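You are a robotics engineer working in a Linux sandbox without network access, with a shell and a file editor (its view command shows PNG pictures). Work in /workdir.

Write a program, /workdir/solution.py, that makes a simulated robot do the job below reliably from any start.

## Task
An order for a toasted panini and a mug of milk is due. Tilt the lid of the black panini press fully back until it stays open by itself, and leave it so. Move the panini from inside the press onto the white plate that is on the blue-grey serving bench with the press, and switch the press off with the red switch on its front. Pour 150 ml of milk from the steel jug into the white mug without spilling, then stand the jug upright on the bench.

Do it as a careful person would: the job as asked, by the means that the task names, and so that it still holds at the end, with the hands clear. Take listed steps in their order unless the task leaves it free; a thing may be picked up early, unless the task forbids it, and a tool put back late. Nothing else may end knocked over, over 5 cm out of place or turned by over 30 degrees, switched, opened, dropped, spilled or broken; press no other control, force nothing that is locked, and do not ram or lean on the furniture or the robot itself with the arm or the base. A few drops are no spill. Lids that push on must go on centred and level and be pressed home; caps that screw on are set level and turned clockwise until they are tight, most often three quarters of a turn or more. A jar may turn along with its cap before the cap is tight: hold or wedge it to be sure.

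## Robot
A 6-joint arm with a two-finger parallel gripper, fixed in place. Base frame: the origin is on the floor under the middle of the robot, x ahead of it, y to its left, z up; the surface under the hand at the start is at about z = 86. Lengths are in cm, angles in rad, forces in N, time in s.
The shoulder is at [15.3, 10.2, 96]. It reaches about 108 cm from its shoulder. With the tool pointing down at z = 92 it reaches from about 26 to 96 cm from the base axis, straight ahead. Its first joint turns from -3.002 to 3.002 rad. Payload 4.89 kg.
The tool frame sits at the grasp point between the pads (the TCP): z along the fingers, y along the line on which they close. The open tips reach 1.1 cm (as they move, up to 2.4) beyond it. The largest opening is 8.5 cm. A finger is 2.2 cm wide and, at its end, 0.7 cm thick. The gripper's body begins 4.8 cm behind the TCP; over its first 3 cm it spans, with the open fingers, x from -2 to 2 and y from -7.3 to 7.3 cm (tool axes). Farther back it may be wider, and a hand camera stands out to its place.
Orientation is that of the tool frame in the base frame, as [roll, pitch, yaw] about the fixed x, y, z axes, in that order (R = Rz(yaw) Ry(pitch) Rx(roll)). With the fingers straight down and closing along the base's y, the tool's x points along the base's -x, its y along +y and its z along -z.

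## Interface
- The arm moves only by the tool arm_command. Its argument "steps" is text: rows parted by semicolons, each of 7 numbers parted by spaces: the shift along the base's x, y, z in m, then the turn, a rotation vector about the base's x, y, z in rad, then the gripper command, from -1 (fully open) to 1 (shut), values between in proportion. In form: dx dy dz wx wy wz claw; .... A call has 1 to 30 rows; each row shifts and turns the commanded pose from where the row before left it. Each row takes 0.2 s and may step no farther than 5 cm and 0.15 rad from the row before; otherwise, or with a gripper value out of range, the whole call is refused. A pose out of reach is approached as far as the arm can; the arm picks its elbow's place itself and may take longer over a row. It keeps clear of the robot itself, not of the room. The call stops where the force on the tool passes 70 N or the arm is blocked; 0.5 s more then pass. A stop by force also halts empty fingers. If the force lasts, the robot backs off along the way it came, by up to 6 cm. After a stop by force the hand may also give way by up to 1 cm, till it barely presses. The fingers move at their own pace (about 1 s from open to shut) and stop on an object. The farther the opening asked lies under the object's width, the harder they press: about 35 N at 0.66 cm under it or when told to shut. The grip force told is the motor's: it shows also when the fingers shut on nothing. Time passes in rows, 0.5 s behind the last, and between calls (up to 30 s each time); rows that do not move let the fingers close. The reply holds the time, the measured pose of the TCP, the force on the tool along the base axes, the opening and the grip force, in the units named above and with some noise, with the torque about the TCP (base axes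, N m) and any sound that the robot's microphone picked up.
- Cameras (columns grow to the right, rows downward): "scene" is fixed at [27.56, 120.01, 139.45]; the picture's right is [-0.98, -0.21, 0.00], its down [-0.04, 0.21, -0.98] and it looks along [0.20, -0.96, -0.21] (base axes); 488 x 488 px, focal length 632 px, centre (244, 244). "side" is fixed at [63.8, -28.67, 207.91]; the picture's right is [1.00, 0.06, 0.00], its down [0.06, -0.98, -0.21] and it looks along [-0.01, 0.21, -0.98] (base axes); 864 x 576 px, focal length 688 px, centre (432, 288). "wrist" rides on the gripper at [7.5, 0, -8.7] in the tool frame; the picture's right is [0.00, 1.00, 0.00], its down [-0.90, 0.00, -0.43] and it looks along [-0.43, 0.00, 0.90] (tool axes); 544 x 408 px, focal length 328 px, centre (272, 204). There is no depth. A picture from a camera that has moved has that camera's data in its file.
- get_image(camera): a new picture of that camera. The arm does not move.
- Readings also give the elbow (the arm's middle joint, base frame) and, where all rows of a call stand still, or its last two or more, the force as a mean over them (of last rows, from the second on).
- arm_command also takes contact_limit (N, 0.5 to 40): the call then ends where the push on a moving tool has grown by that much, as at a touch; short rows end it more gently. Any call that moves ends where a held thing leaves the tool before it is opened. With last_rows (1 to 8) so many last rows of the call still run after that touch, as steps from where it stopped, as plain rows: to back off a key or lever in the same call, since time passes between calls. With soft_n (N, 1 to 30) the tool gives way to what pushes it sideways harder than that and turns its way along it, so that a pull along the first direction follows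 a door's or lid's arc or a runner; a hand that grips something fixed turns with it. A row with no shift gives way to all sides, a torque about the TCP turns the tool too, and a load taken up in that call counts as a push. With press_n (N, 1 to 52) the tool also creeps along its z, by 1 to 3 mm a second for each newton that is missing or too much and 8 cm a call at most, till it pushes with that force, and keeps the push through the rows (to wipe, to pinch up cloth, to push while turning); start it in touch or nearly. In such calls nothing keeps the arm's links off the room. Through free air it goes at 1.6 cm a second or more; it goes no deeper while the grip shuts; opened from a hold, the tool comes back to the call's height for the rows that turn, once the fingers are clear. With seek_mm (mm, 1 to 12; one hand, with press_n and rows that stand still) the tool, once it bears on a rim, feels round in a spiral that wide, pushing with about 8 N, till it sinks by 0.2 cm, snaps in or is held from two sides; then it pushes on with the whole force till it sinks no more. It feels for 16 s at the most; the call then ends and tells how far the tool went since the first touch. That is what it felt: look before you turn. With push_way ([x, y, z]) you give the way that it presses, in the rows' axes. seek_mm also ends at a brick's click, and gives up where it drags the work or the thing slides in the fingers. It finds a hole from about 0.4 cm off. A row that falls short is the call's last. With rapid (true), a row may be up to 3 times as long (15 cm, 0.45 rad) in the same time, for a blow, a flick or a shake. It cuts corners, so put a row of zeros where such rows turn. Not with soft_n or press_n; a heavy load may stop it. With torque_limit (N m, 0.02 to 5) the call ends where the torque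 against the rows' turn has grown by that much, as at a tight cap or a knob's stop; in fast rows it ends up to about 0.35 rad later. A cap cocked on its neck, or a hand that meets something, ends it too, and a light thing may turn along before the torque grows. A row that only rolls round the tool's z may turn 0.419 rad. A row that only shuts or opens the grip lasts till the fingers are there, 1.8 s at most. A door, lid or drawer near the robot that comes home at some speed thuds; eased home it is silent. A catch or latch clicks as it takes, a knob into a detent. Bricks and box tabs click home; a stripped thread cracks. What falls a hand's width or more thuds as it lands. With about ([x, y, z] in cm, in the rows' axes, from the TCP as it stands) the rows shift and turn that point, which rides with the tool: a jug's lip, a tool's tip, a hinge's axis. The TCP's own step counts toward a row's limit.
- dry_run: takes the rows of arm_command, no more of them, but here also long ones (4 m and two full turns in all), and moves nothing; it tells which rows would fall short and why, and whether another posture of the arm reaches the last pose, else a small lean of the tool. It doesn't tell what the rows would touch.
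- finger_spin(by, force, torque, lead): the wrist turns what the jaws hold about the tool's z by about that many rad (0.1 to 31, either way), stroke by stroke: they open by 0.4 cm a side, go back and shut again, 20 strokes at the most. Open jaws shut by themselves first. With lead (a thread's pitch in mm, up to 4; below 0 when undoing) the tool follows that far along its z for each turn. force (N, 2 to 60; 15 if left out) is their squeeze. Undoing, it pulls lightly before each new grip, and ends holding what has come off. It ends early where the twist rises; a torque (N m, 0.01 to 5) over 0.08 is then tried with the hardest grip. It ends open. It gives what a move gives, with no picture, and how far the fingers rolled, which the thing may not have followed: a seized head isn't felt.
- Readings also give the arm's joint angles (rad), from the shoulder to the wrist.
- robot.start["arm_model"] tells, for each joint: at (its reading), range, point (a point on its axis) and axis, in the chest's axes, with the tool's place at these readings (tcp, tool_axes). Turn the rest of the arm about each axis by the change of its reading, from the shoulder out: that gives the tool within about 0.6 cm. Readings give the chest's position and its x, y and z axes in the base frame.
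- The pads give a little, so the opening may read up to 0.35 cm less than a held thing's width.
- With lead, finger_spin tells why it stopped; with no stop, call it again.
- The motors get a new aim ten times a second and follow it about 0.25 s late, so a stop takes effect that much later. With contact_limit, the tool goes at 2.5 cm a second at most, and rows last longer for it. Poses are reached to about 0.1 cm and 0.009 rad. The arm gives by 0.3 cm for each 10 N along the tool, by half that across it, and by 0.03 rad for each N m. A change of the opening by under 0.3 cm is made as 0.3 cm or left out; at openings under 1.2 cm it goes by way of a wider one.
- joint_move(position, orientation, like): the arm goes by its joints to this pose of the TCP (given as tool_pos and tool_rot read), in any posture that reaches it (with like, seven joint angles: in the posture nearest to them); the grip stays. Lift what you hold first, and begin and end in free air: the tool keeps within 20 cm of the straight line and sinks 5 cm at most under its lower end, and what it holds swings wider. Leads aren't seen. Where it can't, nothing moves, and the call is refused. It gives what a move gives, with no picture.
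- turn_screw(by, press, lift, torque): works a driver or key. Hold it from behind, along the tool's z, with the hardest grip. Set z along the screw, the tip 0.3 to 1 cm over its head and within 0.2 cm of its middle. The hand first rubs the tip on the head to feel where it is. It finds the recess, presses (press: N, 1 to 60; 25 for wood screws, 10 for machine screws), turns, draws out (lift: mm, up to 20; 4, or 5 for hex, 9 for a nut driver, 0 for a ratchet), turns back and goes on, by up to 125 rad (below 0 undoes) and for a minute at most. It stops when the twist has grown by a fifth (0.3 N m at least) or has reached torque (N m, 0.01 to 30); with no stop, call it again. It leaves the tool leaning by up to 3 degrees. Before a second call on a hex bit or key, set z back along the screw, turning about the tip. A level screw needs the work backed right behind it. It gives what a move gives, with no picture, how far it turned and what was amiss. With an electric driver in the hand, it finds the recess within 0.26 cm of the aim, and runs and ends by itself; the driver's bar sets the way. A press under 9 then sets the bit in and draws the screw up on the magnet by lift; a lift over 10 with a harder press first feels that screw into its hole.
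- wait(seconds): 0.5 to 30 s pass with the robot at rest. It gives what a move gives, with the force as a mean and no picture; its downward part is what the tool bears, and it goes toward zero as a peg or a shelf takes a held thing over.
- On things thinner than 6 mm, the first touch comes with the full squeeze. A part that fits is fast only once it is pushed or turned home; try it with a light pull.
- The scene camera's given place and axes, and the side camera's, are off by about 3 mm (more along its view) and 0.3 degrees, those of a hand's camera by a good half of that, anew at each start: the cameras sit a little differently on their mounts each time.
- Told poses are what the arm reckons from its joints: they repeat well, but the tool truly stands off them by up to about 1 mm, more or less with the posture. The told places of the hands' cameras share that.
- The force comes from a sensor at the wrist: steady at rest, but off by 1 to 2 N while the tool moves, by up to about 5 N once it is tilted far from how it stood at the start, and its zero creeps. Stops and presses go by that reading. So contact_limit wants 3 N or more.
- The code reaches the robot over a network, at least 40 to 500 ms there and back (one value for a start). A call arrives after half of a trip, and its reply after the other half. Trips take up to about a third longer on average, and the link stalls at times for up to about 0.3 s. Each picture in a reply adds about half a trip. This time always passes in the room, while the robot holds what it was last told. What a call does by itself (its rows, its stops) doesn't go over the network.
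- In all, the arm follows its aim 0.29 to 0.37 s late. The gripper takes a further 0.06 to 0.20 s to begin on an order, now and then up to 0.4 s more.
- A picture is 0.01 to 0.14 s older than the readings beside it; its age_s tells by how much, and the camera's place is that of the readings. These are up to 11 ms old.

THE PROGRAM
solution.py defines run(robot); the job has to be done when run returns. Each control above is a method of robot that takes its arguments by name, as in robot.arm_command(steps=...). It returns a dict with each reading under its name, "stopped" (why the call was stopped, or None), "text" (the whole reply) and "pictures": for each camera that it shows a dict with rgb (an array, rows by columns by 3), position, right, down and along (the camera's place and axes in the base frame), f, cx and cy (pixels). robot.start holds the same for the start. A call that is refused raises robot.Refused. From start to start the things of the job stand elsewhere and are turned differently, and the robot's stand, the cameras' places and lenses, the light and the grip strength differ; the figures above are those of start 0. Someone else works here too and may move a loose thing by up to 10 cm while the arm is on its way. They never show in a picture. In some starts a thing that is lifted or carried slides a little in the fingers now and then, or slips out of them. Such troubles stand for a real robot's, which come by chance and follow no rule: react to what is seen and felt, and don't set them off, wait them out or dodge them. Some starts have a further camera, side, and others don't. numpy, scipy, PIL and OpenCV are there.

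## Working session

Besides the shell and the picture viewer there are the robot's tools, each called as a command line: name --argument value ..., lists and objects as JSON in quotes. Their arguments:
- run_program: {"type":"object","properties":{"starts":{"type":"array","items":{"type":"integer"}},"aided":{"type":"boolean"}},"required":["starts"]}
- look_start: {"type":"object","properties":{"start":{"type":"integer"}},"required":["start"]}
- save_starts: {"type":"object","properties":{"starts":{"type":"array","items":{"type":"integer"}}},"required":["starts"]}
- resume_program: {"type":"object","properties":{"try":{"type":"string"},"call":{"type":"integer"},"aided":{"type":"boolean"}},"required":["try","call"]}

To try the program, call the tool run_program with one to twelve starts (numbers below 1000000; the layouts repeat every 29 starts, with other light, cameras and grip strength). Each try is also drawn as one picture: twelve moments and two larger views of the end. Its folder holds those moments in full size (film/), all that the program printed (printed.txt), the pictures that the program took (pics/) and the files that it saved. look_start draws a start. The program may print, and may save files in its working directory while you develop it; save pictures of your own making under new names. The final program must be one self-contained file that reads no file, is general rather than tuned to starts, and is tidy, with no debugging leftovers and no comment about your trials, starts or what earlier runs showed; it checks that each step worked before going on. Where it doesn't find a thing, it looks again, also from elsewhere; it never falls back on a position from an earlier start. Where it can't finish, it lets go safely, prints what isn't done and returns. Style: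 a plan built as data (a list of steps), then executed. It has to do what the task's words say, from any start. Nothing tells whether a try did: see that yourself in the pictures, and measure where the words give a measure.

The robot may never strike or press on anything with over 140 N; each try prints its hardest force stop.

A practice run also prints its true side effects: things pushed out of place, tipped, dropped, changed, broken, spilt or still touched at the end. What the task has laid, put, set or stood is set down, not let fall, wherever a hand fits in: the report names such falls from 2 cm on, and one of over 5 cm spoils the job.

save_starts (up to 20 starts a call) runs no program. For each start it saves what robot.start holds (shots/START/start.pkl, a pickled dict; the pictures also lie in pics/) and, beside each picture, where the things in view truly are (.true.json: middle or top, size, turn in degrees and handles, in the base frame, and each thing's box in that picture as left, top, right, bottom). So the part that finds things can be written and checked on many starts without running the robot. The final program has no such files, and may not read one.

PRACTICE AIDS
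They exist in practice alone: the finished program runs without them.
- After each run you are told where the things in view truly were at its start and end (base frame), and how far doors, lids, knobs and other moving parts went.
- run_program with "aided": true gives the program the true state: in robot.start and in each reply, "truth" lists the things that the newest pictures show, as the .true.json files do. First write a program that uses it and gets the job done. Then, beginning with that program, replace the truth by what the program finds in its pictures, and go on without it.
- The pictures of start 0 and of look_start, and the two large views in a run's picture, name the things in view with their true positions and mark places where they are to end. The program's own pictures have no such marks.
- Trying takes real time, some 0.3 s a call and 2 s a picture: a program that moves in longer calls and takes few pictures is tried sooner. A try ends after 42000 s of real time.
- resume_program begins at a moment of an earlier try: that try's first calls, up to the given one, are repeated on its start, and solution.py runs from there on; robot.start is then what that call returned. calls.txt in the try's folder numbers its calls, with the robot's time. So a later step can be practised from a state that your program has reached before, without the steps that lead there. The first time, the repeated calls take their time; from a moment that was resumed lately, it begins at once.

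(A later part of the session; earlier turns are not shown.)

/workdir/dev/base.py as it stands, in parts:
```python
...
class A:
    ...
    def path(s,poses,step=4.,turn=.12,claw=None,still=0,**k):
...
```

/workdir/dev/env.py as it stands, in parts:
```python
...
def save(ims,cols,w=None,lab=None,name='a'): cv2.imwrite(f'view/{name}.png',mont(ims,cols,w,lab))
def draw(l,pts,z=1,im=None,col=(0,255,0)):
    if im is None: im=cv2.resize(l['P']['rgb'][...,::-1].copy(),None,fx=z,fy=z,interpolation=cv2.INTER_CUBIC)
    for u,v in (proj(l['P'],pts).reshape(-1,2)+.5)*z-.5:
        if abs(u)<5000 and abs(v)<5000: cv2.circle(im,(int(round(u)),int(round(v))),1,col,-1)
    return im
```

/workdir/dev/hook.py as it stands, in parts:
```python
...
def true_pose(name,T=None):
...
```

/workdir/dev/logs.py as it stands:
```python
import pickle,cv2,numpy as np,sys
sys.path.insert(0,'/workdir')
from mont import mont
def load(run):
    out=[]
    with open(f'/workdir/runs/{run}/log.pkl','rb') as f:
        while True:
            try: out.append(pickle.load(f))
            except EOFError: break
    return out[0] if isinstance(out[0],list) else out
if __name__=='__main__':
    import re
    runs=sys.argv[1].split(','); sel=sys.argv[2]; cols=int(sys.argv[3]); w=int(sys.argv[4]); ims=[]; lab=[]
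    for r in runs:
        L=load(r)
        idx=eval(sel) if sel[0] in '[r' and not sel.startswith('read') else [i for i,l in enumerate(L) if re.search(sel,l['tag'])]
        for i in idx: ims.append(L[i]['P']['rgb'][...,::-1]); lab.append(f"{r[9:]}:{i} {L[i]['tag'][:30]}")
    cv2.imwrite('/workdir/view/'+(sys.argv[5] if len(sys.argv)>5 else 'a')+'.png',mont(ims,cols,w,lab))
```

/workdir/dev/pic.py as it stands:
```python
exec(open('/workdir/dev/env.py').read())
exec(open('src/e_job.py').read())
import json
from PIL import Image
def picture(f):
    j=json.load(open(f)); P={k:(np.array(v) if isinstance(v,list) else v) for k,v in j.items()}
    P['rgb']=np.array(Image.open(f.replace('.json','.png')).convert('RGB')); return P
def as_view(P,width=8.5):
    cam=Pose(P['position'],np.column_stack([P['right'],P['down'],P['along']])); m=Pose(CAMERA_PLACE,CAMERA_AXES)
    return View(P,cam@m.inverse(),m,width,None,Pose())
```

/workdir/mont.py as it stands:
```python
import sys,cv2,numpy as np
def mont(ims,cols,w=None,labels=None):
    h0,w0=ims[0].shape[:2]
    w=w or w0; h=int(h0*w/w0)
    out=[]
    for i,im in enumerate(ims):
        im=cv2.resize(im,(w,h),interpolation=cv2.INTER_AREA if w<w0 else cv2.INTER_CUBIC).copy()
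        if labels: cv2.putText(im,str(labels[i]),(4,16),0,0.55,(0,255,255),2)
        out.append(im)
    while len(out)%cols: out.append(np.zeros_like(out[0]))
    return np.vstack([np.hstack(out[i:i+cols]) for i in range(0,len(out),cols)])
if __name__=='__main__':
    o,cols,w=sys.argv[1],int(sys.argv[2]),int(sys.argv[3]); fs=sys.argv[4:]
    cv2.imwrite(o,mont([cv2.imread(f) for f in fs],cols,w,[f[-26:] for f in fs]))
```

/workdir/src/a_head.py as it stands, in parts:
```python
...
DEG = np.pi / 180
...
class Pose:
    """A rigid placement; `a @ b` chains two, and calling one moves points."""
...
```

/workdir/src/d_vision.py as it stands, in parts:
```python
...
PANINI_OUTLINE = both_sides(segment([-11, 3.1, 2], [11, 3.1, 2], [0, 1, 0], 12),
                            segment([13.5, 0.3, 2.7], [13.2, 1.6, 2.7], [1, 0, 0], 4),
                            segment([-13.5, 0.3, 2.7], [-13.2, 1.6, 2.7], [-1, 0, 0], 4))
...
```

run_program --starts '[139,140,141,142,143,144,145,146,147,148,149,150]' --aided true

```text
start 139: the program ran to its end; ended at 180 s after 107 calls; force stops 0; side effects: none; picture: runs/053_start139/film.png
truly, at the start (base frame, cm): panini press lid middle [90.4, -7.0, 97.9], turned to 11.5 degrees (shut 0.0, open 100.0); cheese panini middle [88.0, -7.0, 93.6], turned 0.0 degrees; side plate middle [38.1, -28.3, 87.0], turned -129.0 degrees; panini press switch middle [77.9, -18.0, 88.7], turned to 7.0 degrees (shut -7.0, open 7.0); steel milk jug middle [37.8, 26.2, 91.5], turned -161.0 degrees; mug middle [36.3, -1.6, 90.7], turned -119.0 degrees
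truly, at the end (base frame, cm): panini press lid middle [107.8, -7.0, 106.1], turned to 100.0 degrees (shut 0.0, open 100.0); cheese panini middle [38.1, -28.4, 89.7], turned -31.0 degrees; side plate middle [38.1, -28.3, 87.0], turned -129.0 degrees; panini press switch middle [77.9, -18.0, 88.7], turned to 7.0 degrees (shut -7.0, open 7.0); steel milk jug middle [37.8, 26.2, 91.5], turned -161.0 degrees; mug middle [36.3, -1.6, 90.7], turned -119.0 degrees; loyalty card middle [61.5, -30.5, 86.0], turned -87.0 degrees; tongs middle [64.0, -8.6, 87.5], turned -90.0 degrees; ink pad middle [75.2, -30.7, 86.8], turned -89.0 degrees; pancake middle [65.5, -55.5, 87.0]
truly, parts that move: panini press lid turns from 0 (shut) to 100 (open) degrees: 11.5 at the start, 11.5 to 100 on the way, 100 at the end; panini press switch turns from -7 (shut) to 7 (open) degrees: 7 at the start, 7 to 7 on the way, 7 at the end; spray bottle trigger turns from 0 (shut) to 20 (open) degrees: -0 at the start, -0 to -0 on the way, -0 at the end
move the panini onto the plate: the way down to the panini is not free | lean 6 [94.6 -5.  94.5] |  squeeze_gently 116.1 (6.32, 5.6) | DROP 0.57 at [ 66. -30. 107.] -> [66.0, -30.7, 89.1] -32.0 8 | move the panini onto the plate: dropped |  squeeze_gently 157.3 (6.37, 4.7) | The mug holds about 0 ml. | DONE 4

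start 140: the program ran to its end; ended at 498 s after 416 calls; force stops 0; side effects: cheese panini tipped; cheese panini was dropped, not set down; picture: runs/053_start140/film.png
truly, at the start (base frame, cm): panini press lid middle [90.4, -2.0, 97.9], turned to 11.5 degrees (shut 0.0, open 100.0); cheese panini middle [88.0, -2.0, 93.6], turned 0.0 degrees; side plate middle [42.2, -18.7, 87.0], turned -50.0 degrees; panini press switch middle [77.9, -13.0, 88.7], turned to 7.0 degrees (shut -7.0, open 7.0); steel milk jug middle [32.0, 23.2, 91.5], turned 73.0 degrees; mug middle [53.2, 5.1, 90.7], turned 108.0 degrees; serving bench top [70.0, -53.3, 86.0], turned -90.0 degrees
truly, at the end (base frame, cm): panini press lid middle [107.8, -2.0, 106.1], turned to 100.0 degrees (shut 0.0, open 100.0); cheese panini middle [59.8, -19.4, 89.1], turned -12.0 degrees; side plate middle [42.2, -18.7, 87.0], turned -50.0 degrees; panini press switch middle [77.9, -13.0, 88.7], turned to 7.0 degrees (shut -7.0, open 7.0); steel milk jug middle [32.0, 23.2, 91.5], turned 73.0 degrees; mug middle [53.2, 5.1, 90.7], turned 108.0 degrees; serving bench top [70.0, -53.3, 86.0], turned -90.0 degrees; tongs middle [63.7, -3.2, 87.5], turned -93.0 degrees; loyalty card middle [60.8, -26.6, 86.0], turned -89.0 degrees
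truly, parts that move: panini press lid turns from 0 (shut) to 100 (open) degrees: 11.5 at the start, 11.5 to 100 on the way, 100 at the end; panini press switch turns from -7 (shut) to 7 (open) degrees: 7 at the start, 7 to 7 on the way, 7 at the end; spray bottle trigger turns from 0 (shut) to 20 (open) degrees: -0 at the start, -0 to -0 on the way, -0 at the end
 squeeze_gently 66.9 (6.29, 4.6) | heard thud 73.5 | DROP 0.64 at [ 60. -20. 105.] -> [62.9, -20.4, 88.6] 2.0 40 | move the panini onto the plate: dropped | move the panini onto the plate: the panini has moved | move the panini onto the plate: the panini has moved | move the panini onto the plate: the fingers did not find the panini | stop 228.9 stopped in row 3: the held thing left the tool; the commanded pose is now the measured one [60.34, -21.09, 93.72] [1.4, 0.8, 1.2] | move the panini onto the plate: a move was stopped: stopped in row 3: the held thing left the tool; the commanded pose is now the measured one | move the panini onto the plate: the fingers did not find the panini | move the panini onto the plate: the panini has moved | move the panini onto the plate: the panini has moved | move the panini onto the plate: the fingers did not find the panini | NOT DONE: move the panini onto the plate | DONE 3

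start 141: the program ran to its end; ended at 132 s after 91 calls; force stops 0; side effects: none; picture: runs/053_start141/film.png
truly, at the start (base frame, cm): panini press lid middle [90.4, -12.0, 97.9], turned to 11.5 degrees (shut 0.0, open 100.0); cheese panini middle [88.0, -12.0, 93.6], turned 0.0 degrees; side plate middle [44.0, -37.8, 87.0], turned -157.0 degrees; steel milk jug middle [43.3, 23.5, 91.5], turned 160.0 degrees; mug middle [34.5, -15.1, 90.7], turned 110.0 degrees; serving bench top [70.0, -63.3, 86.0], turned -90.0 degrees
truly, at the end (base frame, cm): panini press lid middle [107.8, -12.0, 106.1], turned to 100.0 degrees (shut 0.0, open 100.0); cheese panini middle [44.2, -37.0, 89.7], turned -19.0 degrees; side plate middle [44.0, -37.8, 87.0], turned -157.0 degrees; steel milk jug middle [43.3, 23.5, 91.5], turned 160.0 degrees; mug middle [34.5, -15.1, 90.7], turned 110.0 degrees; serving bench top [70.0, -63.3, 86.0], turned -90.0 degrees; loyalty card middle [61.5, -35.5, 86.0], turned -87.0 degrees; ink pad middle [75.0, -35.5, 86.8], turned -90.0 degrees; tongs middle [64.0, -13.6, 87.5], turned -90.0 degrees; pancake middle [65.5, -60.5, 87.0]; ham panini middle [76.5, -49.2, 88.1]; raspberry doughnut middle [76.5, -58.9, 87.9]
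truly, parts that move: panini press lid turns from 0 (shut) to 100 (open) degrees: 11.5 at the start, 11.5 to 100 on the way, 100 at the end; spray bottle trigger turns from 0 (shut) to 20 (open) degrees: -0 at the start, -0 to -0 on the way, -0 at the end; panini press switch turns from -7 (shut) to 7 (open) degrees: 7 at the start, 7 to 7 on the way, 7 at the end
 squeeze_gently 75.7 (6.23, 4.7) | heard thud 81.3 | DROP 0.46 at [ 71. -30. 101.] -> [70.9, -30.4, 89.4] -4.0 1 | move the panini onto the plate: dropped |  squeeze_gently 113.0 (6.23, 4.3) | The mug holds about 0 ml. | DONE 4

start 142: the program ran to its end; ended at 156 s after 111 calls; force stops 0; side effects: none; picture: runs/053_start142/film.png
truly, at the start (base frame, cm): panini press lid middle [85.4, -7.0, 97.9], turned to 11.5 degrees (shut 0.0, open 100.0); cheese panini middle [83.0, -7.0, 93.6], turned 0.0 degrees; side plate middle [40.7, -33.1, 87.0], turned 106.0 degrees; panini press switch middle [72.9, -18.0, 88.7], turned to 7.0 degrees (shut -7.0, open 7.0); steel milk jug middle [47.0, 28.9, 91.5], turned -83.0 degrees; mug middle [39.8, -13.5, 90.7], turned 162.0 degrees; serving bench top [65.0, -58.3, 86.0], turned -90.0 degrees
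truly, at the end (base frame, cm): panini press lid middle [102.8, -7.0, 106.1], turned to 100.0 degrees (shut 0.0, open 100.0); cheese panini middle [39.1, -32.5, 89.7], turned -34.0 degrees; side plate middle [39.8, -32.7, 87.0], turned 105.0 degrees; panini press switch middle [72.9, -18.0, 88.7], turned to 7.0 degrees (shut -7.0, open 7.0); steel milk jug middle [47.0, 28.9, 91.5], turned -83.0 degrees; mug middle [39.8, -13.5, 90.7], turned 162.0 degrees; serving bench top [65.0, -58.3, 86.0], turned -90.0 degrees; loyalty card middle [57.7, -30.7, 86.0], turned -88.0 degrees; ink pad middle [70.0, -30.5, 86.8], turned -90.0 degrees; pancake middle [60.5, -55.5, 87.0]; tongs middle [58.9, -8.6, 87.5], turned -90.0 degrees; ham panini middle [71.5, -44.3, 88.1]; raspberry doughnut middle [71.5, -53.9, 87.9]; walnut brownie middle [60.0, -67.7, 87.9]
truly, parts that move: panini press lid turns from 0 (shut) to 100 (open) degrees: 11.5 at the start, 11.5 to 100 on the way, 100 at the end; panini press switch turns from -7 (shut) to 7 (open) degrees: 7 at the start, 7 to 7 on the way, 7 at the end; spray bottle trigger turns from 0 (shut) to 20 (open) degrees: -0 at the start, -0 to -0 on the way, -0 at the end
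 squeeze_gently 71.1 (6.24, 4.7) | stop 71.8 stopped in row 1: the held thing left the tool; the commanded pose is now the measured one [82.89, -7.07, 94.68] [-0.4, -0.1, -2.9] | move the panini onto the plate: a move was stopped: stopped in row 1: the held thing left the tool; the commanded pose is now the measured one | heard thud 79.7 | DROP 0.78 at [ 52. -32. 102.] -> [53.6, -32.2, 88.5] -19.0 35 | move the panini onto the plate: dropped | stop 128.0 stopped in row 1: the held thing left the tool; the commanded pose is now the measured one [53.49, -32.42, 89.25] [0.8, 0.4, 2.5] |  squeeze_gently 135.7 (6.11, 11.1) | The mug holds about 0 ml. | DONE 4

start 143: the program ran to its end; ended at 135 s after 80 calls; force stops 0; side effects: none; picture: runs/053_start143/film.png
truly, at the start (base frame, cm): panini press lid middle [90.4, -12.0, 97.9], turned to 11.5 degrees (shut 0.0, open 100.0); cheese panini middle [88.0, -12.0, 93.6], turned 0.0 degrees; side plate middle [37.7, -39.0, 87.0], turned -105.0 degrees; panini press switch middle [77.9, -23.0, 88.7], turned to 7.0 degrees (shut -7.0, open 7.0); steel milk jug middle [31.8, 22.1, 91.5], turned 72.0 degrees; mug middle [52.0, -2.8, 90.7], turned -115.0 degrees; serving bench top [70.0, -63.3, 86.0], turned -90.0 degrees
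truly, at the end (base frame, cm): panini press lid middle [107.8, -12.0, 106.1], turned to 100.0 degrees (shut 0.0, open 100.0); cheese panini middle [37.7, -39.0, 89.7], turned -1.0 degrees; side plate middle [37.7, -39.0, 87.0], turned -106.0 degrees; steel milk jug middle [31.8, 22.1, 91.5], turned 72.0 degrees; mug middle [52.0, -2.8, 90.7], turned -115.0 degrees; serving bench top [70.0, -63.3, 86.0], turned -90.0 degrees; loyalty card middle [61.5, -35.5, 86.0], turned -87.0 degrees; pancake middle [65.5, -60.5, 87.0]; ink pad middle [75.0, -35.5, 86.8], turned -90.0 degrees; tongs middle [64.0, -13.6, 87.5], turned -90.0 degrees; ham panini middle [76.5, -49.3, 88.1]
truly, parts that move: panini press lid turns from 0 (shut) to 100 (open) degrees: 11.5 at the start, 11.5 to 100 on the way, 100 at the end; panini press switch turns from -7 (shut) to 7 (open) degrees: 7 at the start, 7 to 7 on the way, 7 at the end; spray bottle trigger turns from 0 (shut) to 20 (open) degrees: -0 at the start, -0 to -0 on the way, -0 at the end
 squeeze_gently 77.1 (6.26, 4.5) | heard thud 86.1 | DROP 0.89 at [ 45. -40. 102.] -> [53.2, -41.3, 87.8] -2.0 0 | move the panini onto the plate: dropped |  squeeze_gently 116.0 (6.26, 4.3) | The mug holds about 0 ml. | DONE 4

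start 144: the program ran to its end; ended at 322 s after 182 calls; force stops 0; side effects: none; picture: runs/053_start144/film.png
truly, at the start (base frame, cm): panini press lid middle [90.4, -7.0, 97.9], turned to 11.5 degrees (shut 0.0, open 100.0); cheese panini middle [88.0, -7.0, 93.6], turned 0.0 degrees; side plate middle [37.5, -30.8, 87.0], turned -6.0 degrees; panini press switch middle [77.9, -18.0, 88.7], turned to 7.0 degrees (shut -7.0, open 7.0); steel milk jug middle [48.0, 21.7, 91.5], turned -39.0 degrees; mug middle [42.8, 5.5, 90.7], turned -135.0 degrees; serving bench top [70.0, -58.3, 86.0], turned -90.0 degrees
truly, at the end (base frame, cm): panini press lid middle [107.8, -7.0, 106.1], turned to 100.0 degrees (shut 0.0, open 100.0); cheese panini middle [29.4, -40.9, 89.3], turned 3.0 degrees; side plate middle [37.4, -30.7, 87.0], turned -5.0 degrees; panini press switch middle [77.9, -18.0, 88.7], turned to 7.0 degrees (shut -7.0, open 7.0); steel milk jug middle [48.0, 21.7, 91.5], turned -39.0 degrees; mug middle [42.8, 5.5, 90.7], turned -135.0 degrees; tongs middle [64.0, -8.6, 87.5], turned -90.0 degrees
truly, parts that move: panini press lid turns from 0 (shut) to 100 (open) degrees: 11.5 at the start, 11.5 to 100 on the way, 100 at the end; panini press switch turns from -7 (shut) to 7 (open) degrees: 7 at the start, 7 to 7 on the way, 7 at the end; spray bottle trigger turns from 0 (shut) to 20 (open) degrees: -0 at the start, -0 to -0 on the way, -0 at the end
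 squeeze_gently 101.5 (6.23, 5.3) | heard thud 109.8 | DROP 0.59 at [ 60. -31. 104.] -> [59.6, -30.7, 89.6] 2.0 8 | move the panini onto the plate: dropped | move the panini onto the plate: the way down to the panini is not free | move the panini onto the plate: the way down to the panini is not free |  squeeze_gently 192.3 (6.21, 5.5) | move the panini onto the plate: the plate was not found | move the panini onto the plate: the plate was not found | move the panini onto the plate: the plate was not found | move the panini onto the plate: the plate was not found | move the panini onto the plate: the plate was not found | move the panini onto the plate: the plate was not found | NOT DONE: move the panini onto the plate | DONE 3

start 145: the program ran to its end; ended at 192 s after 115 calls; force stops 0; side effects: none; picture: runs/053_start145/film.png
truly, at the start (base frame, cm): panini press lid middle [90.4, -2.0, 97.9], turned to 11.5 degrees (shut 0.0, open 100.0); cheese panini middle [88.0, -2.0, 93.6], turned 0.0 degrees; side plate middle [41.2, -28.4, 87.0], turned 139.0 degrees; panini press switch middle [77.9, -13.0, 88.7], turned to 7.0 degrees (shut -7.0, open 7.0); steel milk jug middle [41.7, 26.3, 91.5], turned -33.0 degrees; mug middle [33.7, -6.2, 90.7], turned 98.0 degrees; serving bench top [70.0, -53.3, 86.0], turned -90.0 degrees
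truly, at the end (base frame, cm): panini press lid middle [107.8, -2.0, 106.1], turned to 100.0 degrees (shut 0.0, open 100.0); cheese panini middle [41.1, -28.2, 89.7], turned -19.0 degrees; side plate middle [41.2, -28.4, 87.0], turned 139.0 degrees; panini press switch middle [77.9, -13.0, 88.7], turned to 7.0 degrees (shut -7.0, open 7.0); steel milk jug middle [41.7, 26.3, 91.5], turned -33.0 degrees; mug middle [33.7, -6.2, 90.7], turned 98.0 degrees; loyalty card middle [61.5, -25.5, 86.0], turned -87.0 degrees; ink pad middle [75.0, -25.5, 86.8], turned -90.0 degrees; tongs middle [64.0, -3.6, 87.5], turned -90.0 degrees; pancake middle [65.5, -50.5, 87.0]; ham panini middle [76.5, -39.3, 88.1]
truly, parts that move: panini press lid turns from 0 (shut) to 100 (open) degrees: 11.5 at the start, 11.5 to 100 on the way, 100 at the end; panini press switch turns from -7 (shut) to 7 (open) degrees: 7 at the start, 7 to 7 on the way, 7 at the end; spray bottle trigger turns from 0 (shut) to 20 (open) degrees: -0 at the start, -0 to -0 on the way, -0 at the end
move the panini onto the plate: the way down to the panini is not free | lean 6 [94.2 -2.9 94.5] |  squeeze_gently 114.8 (6.32, 4.5) | DROP 0.21 at [ 87. -15. 102.] -> [88.7, -14.7, 93.7] -5.0 0 | move the panini onto the plate: dropped |  squeeze_gently 162.7 (6.24, 4.9) | The mug holds about 0 ml. | DONE 4

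start 146: the program ran to its end; ended at 155 s after 87 calls; force stops 0; side effects: none; picture: runs/053_start146/film.png
truly, at the start (base frame, cm): panini press lid middle [90.4, -7.0, 97.9], turned to 11.5 degrees (shut 0.0, open 100.0); cheese panini middle [88.0, -7.0, 93.6], turned 0.0 degrees; side plate middle [38.5, -29.1, 87.0], turned -95.0 degrees; panini press switch middle [77.9, -18.0, 88.7], turned to 7.0 degrees (shut -7.0, open 7.0); steel milk jug middle [38.9, 15.4, 91.5], turned -145.0 degrees; mug middle [50.5, -0.5, 90.7], turned 57.0 degrees; serving bench top [70.0, -58.3, 86.0], turned -90.0 degrees
truly, at the end (base frame, cm): panini press lid middle [107.8, -7.0, 106.1], turned to 100.0 degrees (shut 0.0, open 100.0); cheese panini middle [38.6, -29.3, 89.7], turned 10.0 degrees; side plate middle [38.5, -29.2, 87.0], turned -94.0 degrees; steel milk jug middle [38.9, 15.4, 91.5], turned -145.0 degrees; mug middle [50.5, -0.5, 90.7], turned 57.0 degrees; serving bench top [70.0, -58.3, 86.0], turned -90.0 degrees; loyalty card middle [61.5, -30.5, 86.0], turned -87.0 degrees; tongs middle [64.0, -8.6, 87.5], turned -90.0 degrees; ink pad middle [75.0, -30.5, 86.8], turned -90.0 degrees; pancake middle [65.5, -55.5, 87.0]; ham panini middle [76.5, -44.3, 88.1]
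truly, parts that move: panini press lid turns from 0 (shut) to 100 (open) degrees: 11.5 at the start, 11.5 to 100 on the way, 100 at the end; panini press switch turns from -7 (shut) to 7 (open) degrees: 7 at the start, 7 to 7 on the way, 7 at the end; spray bottle trigger turns from 0 (shut) to 20 (open) degrees: -0 at the start, -0 to -0 on the way, -0 at the end
stop 79.6 stopped in row 1: the held thing left the tool; the commanded pose is now the measured one [87.9, -7.03, 94.05] [-0.3, 0.2, 0.0] |  squeeze_gently 95.1 (6.26, 5.6) | heard thud 103.5 | DROP 0.74 at [ 53. -30. 104.] -> [52.8, -30.4, 87.8] 9.0 0 | move the panini onto the plate: dropped |  squeeze_gently 134.2 (6.29, 4.3) | The mug holds about 0 ml. | DONE 4

start 147: the program ran to its end; ended at 142 s after 86 calls; force stops 0; side effects: none; picture: runs/053_start147/film.png
truly, at the start (base frame, cm): panini press lid middle [90.4, -7.0, 97.9], turned to 11.5 degrees (shut 0.0, open 100.0); cheese panini middle [88.0, -7.0, 93.6], turned 0.0 degrees; side plate middle [43.5, -29.8, 87.0], turned 134.0 degrees; panini press switch middle [77.9, -18.0, 88.7], turned to 7.0 degrees (shut -7.0, open 7.0); steel milk jug middle [35.2, 15.6, 91.5], turned -26.0 degrees; mug middle [44.2, 0.0, 90.7], turned 92.0 degrees; serving bench top [70.0, -58.3, 86.0], turned -90.0 degrees
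truly, at the end (base frame, cm): panini press lid middle [107.8, -7.0, 106.1], turned to 100.0 degrees (shut 0.0, open 100.0); cheese panini middle [43.0, -30.6, 89.7], turned -3.0 degrees; side plate middle [43.5, -30.6, 87.0], turned 140.0 degrees; panini press switch middle [77.9, -18.0, 88.7], turned to 7.0 degrees (shut -7.0, open 7.0); steel milk jug middle [35.2, 15.6, 91.5], turned -26.0 degrees; mug middle [44.2, 0.0, 90.7], turned 92.0 degrees; loyalty card middle [61.5, -30.5, 86.0], turned -87.0 degrees; ink pad middle [75.0, -30.5, 86.8], turned -90.0 degrees; tongs middle [64.0, -8.6, 87.5], turned -90.0 degrees; pancake middle [65.5, -55.5, 87.0]; ham panini middle [76.5, -44.3, 88.1]; raspberry doughnut middle [76.5, -53.9, 87.9]
truly, parts that move: panini press lid turns from 0 (shut) to 100 (open) degrees: 11.5 at the start, 11.5 to 100 on the way, 100 at the end; panini press switch turns from -7 (shut) to 7 (open) degrees: 7 at the start, 7 to 7 on the way, 7 at the end; spray bottle trigger turns from 0 (shut) to 20 (open) degrees: -0 at the start, -0 to -0 on the way, -0 at the end
 squeeze_gently 84.2 (6.28, 4.3) | heard thud 92.3 | DROP 0.85 at [ 51. -30. 102.] -> [55.8, -28.0, 88.4] 12.0 22 | move the panini onto the plate: dropped |  squeeze_gently 122.9 (6.4, 4.6) | The mug holds about 0 ml. | DONE 4

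start 148: the program ran to its end; ended at 259 s after 169 calls; force stops 0; side effects: tongs was pushed out of place; picture: runs/053_start148/film.png
truly, at the start (base frame, cm): panini press lid middle [90.4, -12.0, 97.9], turned to 11.5 degrees (shut 0.0, open 100.0); cheese panini middle [88.0, -12.0, 93.6], turned 0.0 degrees; side plate middle [46.4, -30.6, 87.0], turned 1.0 degrees; panini press switch middle [77.9, -23.0, 88.7], turned to 7.0 degrees (shut -7.0, open 7.0); steel milk jug middle [52.0, 28.7, 91.5], turned -95.0 degrees; mug middle [44.9, -10.0, 90.7], turned -23.0 degrees; serving bench top [70.0, -63.3, 86.0], turned -90.0 degrees
truly, at the end (base frame, cm): panini press lid middle [107.8, -12.0, 106.1], turned to 100.0 degrees (shut 0.0, open 100.0); cheese panini middle [30.2, -11.7, 87.8], turned -44.0 degrees; side plate middle [46.4, -30.6, 87.0], turned 1.0 degrees; steel milk jug middle [52.0, 28.7, 91.5], turned -95.0 degrees; mug middle [44.9, -10.0, 90.7], turned -23.0 degrees; serving bench top [70.0, -63.3, 86.0], turned -90.0 degrees; tongs middle [35.9, -0.2, 87.5], turned -141.0 degrees; paper napkin middle [67.1, 20.8, 86.4], its own corners [[59.5, 29.2, 86.4], [58.7, 13.2, 86.4], [74.7, 12.4, 86.4], [75.5, 28.4, 86.4]], 100% lying open; paper napkin middle [67.7, 20.8, 86.2], its own corners [[60.0, 29.1, 86.2], [59.4, 13.1, 86.2], [75.4, 12.5, 86.2], [76.0, 28.5, 86.2]], 100% lying open; paper napkin middle [67.4, 21.2, 86.3], its own corners [[59.3, 29.0, 86.3], [59.5, 13.0, 86.3], [75.5, 13.3, 86.3], [75.3, 29.3, 86.3]], 100% lying open; paper napkin middle [68.0, 21.2, 86.2], its own corners [[59.7, 28.9, 86.2], [60.3, 12.9, 86.2], [76.3, 13.5, 86.2], [75.7, 29.5, 86.2]], 100% lying open; napkin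 tray middle [68.0, 21.0, 87.1], turned -90.0 degrees
truly, parts that move: panini press lid turns from 0 (shut) to 100 (open) degrees: 11.5 at the start, 11.5 to 100 on the way, 100 at the end; panini press switch turns from -7 (shut) to 7 (open) degrees: 7 at the start, 7 to 7 on the way, 7 at the end; spray bottle trigger turns from 0 (shut) to 20 (open) degrees: -0 at the start, -0 to -0 on the way, -0 at the end
 squeeze_gently 88.0 (6.24, 5.5) | heard thud 93.8 | DROP 0.47 at [ 71. -27. 102.] -> [69.1, -26.3, 89.0] -14.0 7 | move the panini onto the plate: dropped | move the panini onto the plate: the panini has moved | move the panini onto the plate: the panini has moved | move the panini onto the plate: the way down to the panini is not free | move the panini onto the plate: the way down to the panini is not free | move the panini onto the plate: the way down to the panini is not free | move the panini onto the plate: the way down to the panini is not free |  squeeze_gently 210.8 (6.76, 15.3) | move the panini onto the plate: the plate was not found | move the panini onto the plate: the plate was not found | NOT DONE: move the panini onto the plate | DONE 3

start 149: the program ran to its end; ended at 180 s after 112 calls; force stops 0; side effects: none; picture: runs/053_start149/film.png
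truly, at the start (base frame, cm): panini press lid middle [95.4, -12.0, 97.9], turned to 11.5 degrees (shut 0.0, open 100.0); cheese panini middle [93.0, -12.0, 93.6], turned 0.0 degrees; side plate middle [40.6, -35.0, 87.0], turned 91.0 degrees; panini press switch middle [82.9, -23.0, 88.7], turned to 7.0 degrees (shut -7.0, open 7.0); steel milk jug middle [54.3, 13.8, 91.5], turned -113.0 degrees; mug middle [58.4, -32.5, 90.7], turned -80.0 degrees; serving bench top [75.0, -63.3, 86.0], turned -90.0 degrees
truly, at the end (base frame, cm): panini press lid middle [112.8, -12.0, 106.1], turned to 100.0 degrees (shut 0.0, open 100.0); cheese panini middle [40.8, -34.2, 89.7], turned 6.0 degrees; side plate middle [40.6, -35.0, 87.0], turned 91.0 degrees; panini press switch middle [82.9, -23.0, 88.7], turned to 7.0 degrees (shut -7.0, open 7.0); steel milk jug middle [54.3, 13.8, 91.5], turned -113.0 degrees; mug middle [58.4, -32.5, 90.7], turned -80.0 degrees; serving bench top [75.0, -63.3, 86.0], turned -90.0 degrees; loyalty card middle [66.5, -35.5, 86.0], turned -87.0 degrees; tongs middle [68.9, -13.6, 87.5], turned -90.0 degrees; ink pad middle [79.8, -35.6, 86.8], turned -89.0 degrees; pancake middle [70.5, -60.5, 87.0]
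truly, parts that move: panini press lid turns from 0 (shut) to 100 (open) degrees: 11.5 at the start, 11.5 to 100 on the way, 100 at the end; panini press switch turns from -7 (shut) to 7 (open) degrees: 7 at the start, 7 to 7 on the way, 7 at the end; spray bottle trigger turns from 0 (shut) to 20 (open) degrees: -0 at the start, -0 to -0 on the way, -0 at the end
 squeeze_gently 75.4 (6.23, 8.1) | DROP 0.27 at [ 83. -25. 101.] -> [75.4, -25.8, 88.9] -172.0 173 | move the panini onto the plate: dropped |  squeeze_gently 107.1 (6.26, 5.4) |  squeeze_gently 148.4 (6.12, 10.3) | The mug holds about 0 ml. | DONE 4

start 150: the program ran to its end; ended at 500 s after 348 calls; force stops 0; side effects: fresh panini was pushed out of place; picture: runs/053_start150/film.png
truly, at the start (base frame, cm): panini press lid middle [90.4, -2.0, 97.9], turned to 11.5 degrees (shut 0.0, open 100.0); cheese panini middle [88.0, -2.0, 93.6], turned 0.0 degrees; side plate middle [45.4, -29.3, 87.0], turned -12.0 degrees; panini press switch middle [77.9, -13.0, 88.7], turned to 7.0 degrees (shut -7.0, open 7.0); steel milk jug middle [45.4, 33.4, 91.5], turned 27.0 degrees; mug middle [33.3, 12.7, 90.7], turned -146.0 degrees; serving bench top [70.0, -53.3, 86.0], turned -90.0 degrees
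truly, at the end (base frame, cm): panini press lid middle [107.8, -2.0, 106.1], turned to 100.0 degrees (shut 0.0, open 100.0); cheese panini middle [45.3, -29.7, 89.7], turned -2.0 degrees; side plate middle [45.4, -29.3, 87.0], turned -12.0 degrees; panini press switch middle [77.9, -13.0, 88.7], turned to 7.0 degrees (shut -7.0, open 7.0); steel milk jug middle [45.4, 33.4, 91.5], turned 27.0 degrees; mug middle [33.3, 12.7, 90.7], turned -146.0 degrees; serving bench top [70.0, -53.3, 86.0], turned -90.0 degrees; loyalty card middle [61.5, -25.5, 86.0], turned -87.0 degrees; ink pad middle [75.0, -25.5, 86.8], turned -90.0 degrees; pancake middle [65.5, -50.5, 87.0]; tongs middle [64.0, -3.6, 87.5], turned -90.0 degrees; raspberry doughnut middle [76.5, -48.9, 87.9]; walnut brownie middle [65.0, -62.7, 87.9]
truly, parts that move: panini press lid turns from 0 (shut) to 100 (open) degrees: 11.5 at the start, 11.5 to 100 on the way, 100 at the end; panini press switch turns from -7 (shut) to 7 (open) degrees: 7 at the start, 7 to 7 on the way, 7 at the end
move the panini onto the plate: the panini has moved | stop 84.5 stopped in row 1: the held thing left the tool; the commanded pose is now the measured one [93.52, -3.96, 94.12] [0.5, -0.2, 0.7] |  squeeze_gently 93.8 (6.24, 5.6) | heard thud 101.0 | DROP 0.61 at [ 68. -28. 104.] -> [70.2, -28.2, 90.2] -10.0 6 | move the panini onto the plate: dropped | move the panini onto the plate: the way down to the panini is not free | move the panini onto the plate: the way down to the panini is not free | move the panini onto the plate: the fingers did not find the panini | stop 290.9 stopped in row 5: the held thing left the tool; the commanded pose is now the measured one [63.32, -35.47, 102.71] [-0.5, 0.5, -0.2] | move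 the panini onto the plate: a move was stopped: stopped in row 5: the held thing left the tool; the commanded pose is now the measured one | move the panini onto the plate: the fingers did not find the panini |  squeeze_gently 474.6 (6.36, 5.1) | The mug holds about 0 ml. | DONE 4
```

```bash
cd /workdir && cat > dev/t_show.py <<'EOF'
exec(open('/workdir/dev/pic.py').read())
run_,first,last,stride=sys.argv[1],int(sys.argv[2]),int(sys.argv[3]),int(sys.argv[4])
L=load(run_); ims=[];labs=[]
for i in range(first,min(last,len(L)),stride):
    l=L[i]; T=true_pose('panini',l['truth']); t=l['truth'].get('cheese panini',{}); k=l['things'].get('panini')
    print(i,l['tag'][:30],l['held'],'tool',l['p'].round(1),'known',k and k[0].round(1),k and round(Pose(*k).yaw/DEG),'true',T and T.pos.round(1),T and round(T.yaw/DEG),t.get('tilt'))
    ims.append(draw(l,Pose(*k)(PANINI_OUTLINE[0])) if k else draw(l,np.zeros((1,3)))); labs.append('%d %s'%(i,l['tag'][:14]))
save(ims,4,380,labs,name=sys.argv[5] if len(sys.argv)>5 else 'a')
EOF
for r in 140 144 148 150; do python3 - <<EOF
import sys; sys.path.insert(0,'/workdir/dev')
from logs import load
L=load('053_start$r'); print($r,' '.join('%d:%s'%(i,l['tag'].replace('locate:','L').replace('straddle_panini','S')[:4]) for i,l in enumerate(L) if i>8)[:700])
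EOF
done; python3 dev/t_show.py 053_start144 17 33 2 a
```

```text
140 9:Lpla 10:seek 11:Lpan 12:S<ta 13:S<ta 14:S<ta 15:Lpla 16:Lpan 17:Lpan 18:S<ta 19:Lpla 20:Lpan 21:Lpan 22:Lpan 23:Lpan 24:S<ta 25:Lpla 26:Lpan 27:Lpan 28:S<ta 29:S<ta 30:Lpla 31:Lpan 32:Lpan 33:S<ta 34:S<ta 35:Lpla 36:Lpan 37:Lpan 38:S<ta 39:Lpla 40:Lpan 41:Lpan 42:Lpan 43:S<ta 44:Lpla 45:Lpan 46:Lpan 47:Lpan 48:S<ta 49:S<ta
144 9:Lpla 10:seek 11:Lpan 12:S<ta 13:S<ta 14:S<ta 15:Lpla 16:Lpan 17:S<ta 18:S<ta 19:Lpla 20:Lpan 21:S<ta 22:S<ta 23:Lpla 24:Lpan 25:S<ta 26:S<ta 27:Lpla 28:Lpla 29:Lpla 30:Lpla 31:Lpla 32:Lpla 33:Lpla 34:Lpla 35:Lpla 36:Lpla 37:Lpla 38:Lpla 39:Lpla 40:Lpla 41:Lpla 42:Lpla 43:Lpla 44:Lpla 45:Lpla 46:Lpla 47:Lpla 48:Lpla 49:Lpla 50:Lpla 51:Lpla 52:Lpla 53:Lpla 54:Lpla 55:Lpla 56:Lpla
148 9:Lpla 10:seek 11:Lpan 12:S<ta 13:S<ta 14:S<ta 15:Lpla 16:Lpan 17:Lpan 18:S<ta 19:Lpla 20:Lpan 21:Lpan 22:S<ta 23:Lpla 24:Lpan 25:Lpan 26:S<ta 27:S<ta 28:Lpla 29:Lpan 30:S<ta 31:S<ta 32:Lpla 33:Lpan 34:S<ta 35:S<ta 36:Lpla 37:Lpan 38:S<ta 39:S<ta 40:Lpla 41:Lpan 42:S<ta 43:S<ta 44:Lpla 45:Lpla 46:Lpla 47:Lpla 48:Lpla 49:Lpla 50:Lpla 51:Lpla 52:Lpla 53:Lpla 54:Lpla 55:Lpla
150 9:Lpla 10:seek 11:Lpan 12:S<ta 13:S<ta 14:Lpla 15:Lpan 16:S<ta 17:S<ta 18:Lpla 19:Lpan 20:Lpan 21:Lpan 22:S<ta 23:S<ta 24:Lpla 25:Lpan 26:S<ta 27:S<ta 28:Lpla 29:Lpan 30:S<ta 31:S<ta 32:Lpla 33:Lpan 34:Lpan 35:S<ta 36:S<ta 37:Lpla 38:Lpla 39:Lpla 40:Lpla 41:Lpla 42:look 43:look 44:look 45:Lpla 46:Lpan 47:Lpan 48:Lpan 49:S<ta 50:S<ta 51:Lpla 52:put_ 53:Lpan 54:pani
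17 straddle_panini<take_panini<se None tool [ 59.1 -30.4  96.4] known [ 59.2 -30.4  86. ] 93 true [ 59.6 -30.7  87.8] 92 8
19 locate:plate<serve_panini None tool [ 41.  -30.8 115. ] known [ 59.2 -30.9  86. ] 96 true [ 59.6 -30.7  87.8] 92 8
21 straddle_panini<take_panini<se None tool [ 59.2 -30.4  96.3] known [ 59.2 -30.4  86. ] 94 true [ 59.6 -30.7  87.8] 92 8
23 locate:plate<serve_panini None tool [ 41.1 -30.8 115. ] known [ 59.3 -31.   86. ] 96 true [ 59.6 -30.7  87.8] 92 8
25 straddle_panini<take_panini<se None tool [ 59.2 -30.3  96.3] known [ 59.3 -30.3  86. ] 93 true [ 59.6 -30.7  87.8] 92 8
27 locate:plate<put_panini<serve_ panini tool [ 45.6 -30.4 101.3] known [ 59.2 -30.9  86. ] 95 true [ 45.6 -30.9 100.8] 93 8
29 locate:plate<put_panini<serve_ panini tool [ 45.6 -21.4 101.3] known [ 59.2 -30.9  86. ] 95 true [ 45.6 -21.9 100.8] 93 8
31 locate:plate<put_panini<serve_ panini tool [ 29.6 -40.2 101.3] known [ 59.2 -30.9  86. ] 95 true [ 29.7 -40.7 100.8] 93 8
```

View /workdir/view/a.png

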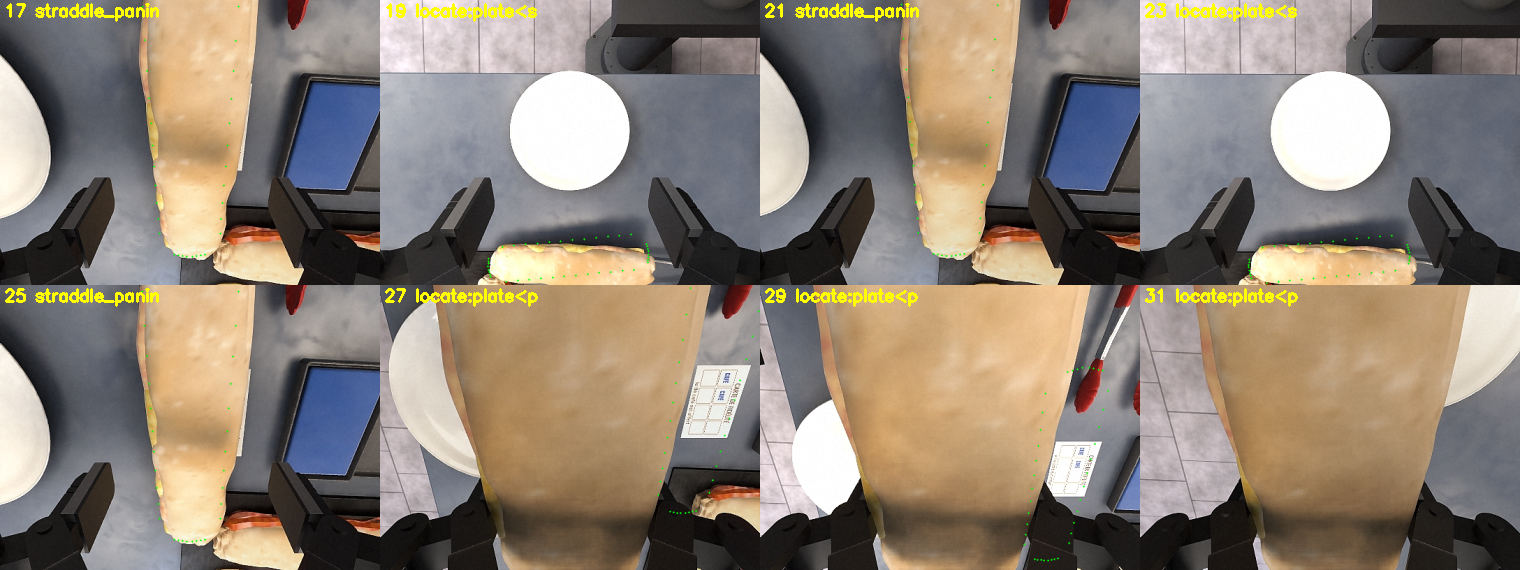

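```bash
cd /workdir && cat > dev/t_show2.py <<'EOF'
exec(open('/workdir/dev/pic.py').read())
ims=[];labs=[]
for spec in sys.argv[1:]:
    run_,idx=spec.split(':'); L=load(run_)
    for i in map(int,idx.split(',')):
        l=L[i]; T=true_pose('panini',l['truth']); t=l['truth'].get('cheese panini',{}); k=l['things'].get('panini')
        print(run_[-3:],i,l['tag'][:14],'tool',l['p'].round(1),'known',k and k[0].round(1),k and round(Pose(*k).yaw/DEG),'true',T and T.pos.round(1),T and round(T.yaw/DEG),t.get('tilt'))
        ims.append(draw(l,Pose(*k)(PANINI_OUTLINE[0])) if k else draw(l,np.zeros((1,3)))); labs.append('%s:%d %s'%(run_[-3:],i,l['tag'][:14]))
save(ims,4,380,labs)
EOF
python3 dev/t_show2.py 053_start140:17,18,29,37 053_start148:17,18,27,44 053_start150:20,21,34,35; python3 - <<'EOF'
import sys; sys.path.insert(0,'/workdir/dev')
from logs import load
print(load('053_start140')[17]['truth']['cheese panini'])
EOF
```

```text
140 17 locate:panini< tool [ 62.7 -19.8 104.7] known [ 62.7 -20.5  86. ] 92 true [ 62.9 -20.4  86.8] 92 40
140 18 straddle_panin tool [ 62.7 -20.5  96.3] known [ 62.7 -20.5  86. ] 92 true [ 62.9 -20.4  86.8] 92 40
140 29 straddle_panin tool [ 62.7 -20.6  91.5] known [ 62.7 -20.5  86. ] 92 true [ 62.9 -20.4  86.8] 92 40
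140 37 locate:panini< tool [ 57.9 -21.8 104.8] known [ 58.1 -21.   86. ] 71 true [ 58.6 -20.5  87.2] 75 58
148 17 locate:panini< tool [ 68.7 -27.8 106.6] known [ 68.8 -27.   87.8] 75 true [ 69.1 -26.3  87.2] 76 7
148 18 straddle_panin tool [ 68.8 -26.8  96.3] known [ 68.8 -26.8  86. ] 75 true [ 69.1 -26.3  87.2] 76 7
148 27 straddle_panin tool [ 68.8 -26.9  91.6] known [ 68.8 -26.9  86. ] 75 true [ 69.1 -26.3  87.2] 76 7
148 44 locate:plate<p tool [ 38.8 -28.6 101.4] known [ 68.8 -26.9  86. ] 75 true [ 39.2 -28.  100. ] 76 11
150 20 locate:panini< tool [ 69.3 -29.1 110.5] known [ 69.2 -29.8  91.8] 80 true [ 70.2 -28.2  88.4] 80 6
150 21 locate:panini< tool [ 75.2 -38.4 104.7] known [ 75.9 -38.4  86. ] 2 true [ 70.2 -28.2  88.4] 80 6
150 34 locate:panini< tool [ 71.3 -38.3 104.8] known [ 72.  -38.2  86. ] 5 true [ 66.8 -27.5  87.8] 55 2
150 35 straddle_panin tool [ 72.1 -38.2  96.3] known [ 72.1 -38.2  86. ] 6 true [ 66.8 -27.5  87.8] 55 2
{'name': 'cheese panini', 'centre': [62.9, -20.4, 88.6], 'size': [6.3, 26.8, 3.7], 'yaw': 2.0, 'tilt': 40, 'foot_top_z': [85.1, 92.1]}
```

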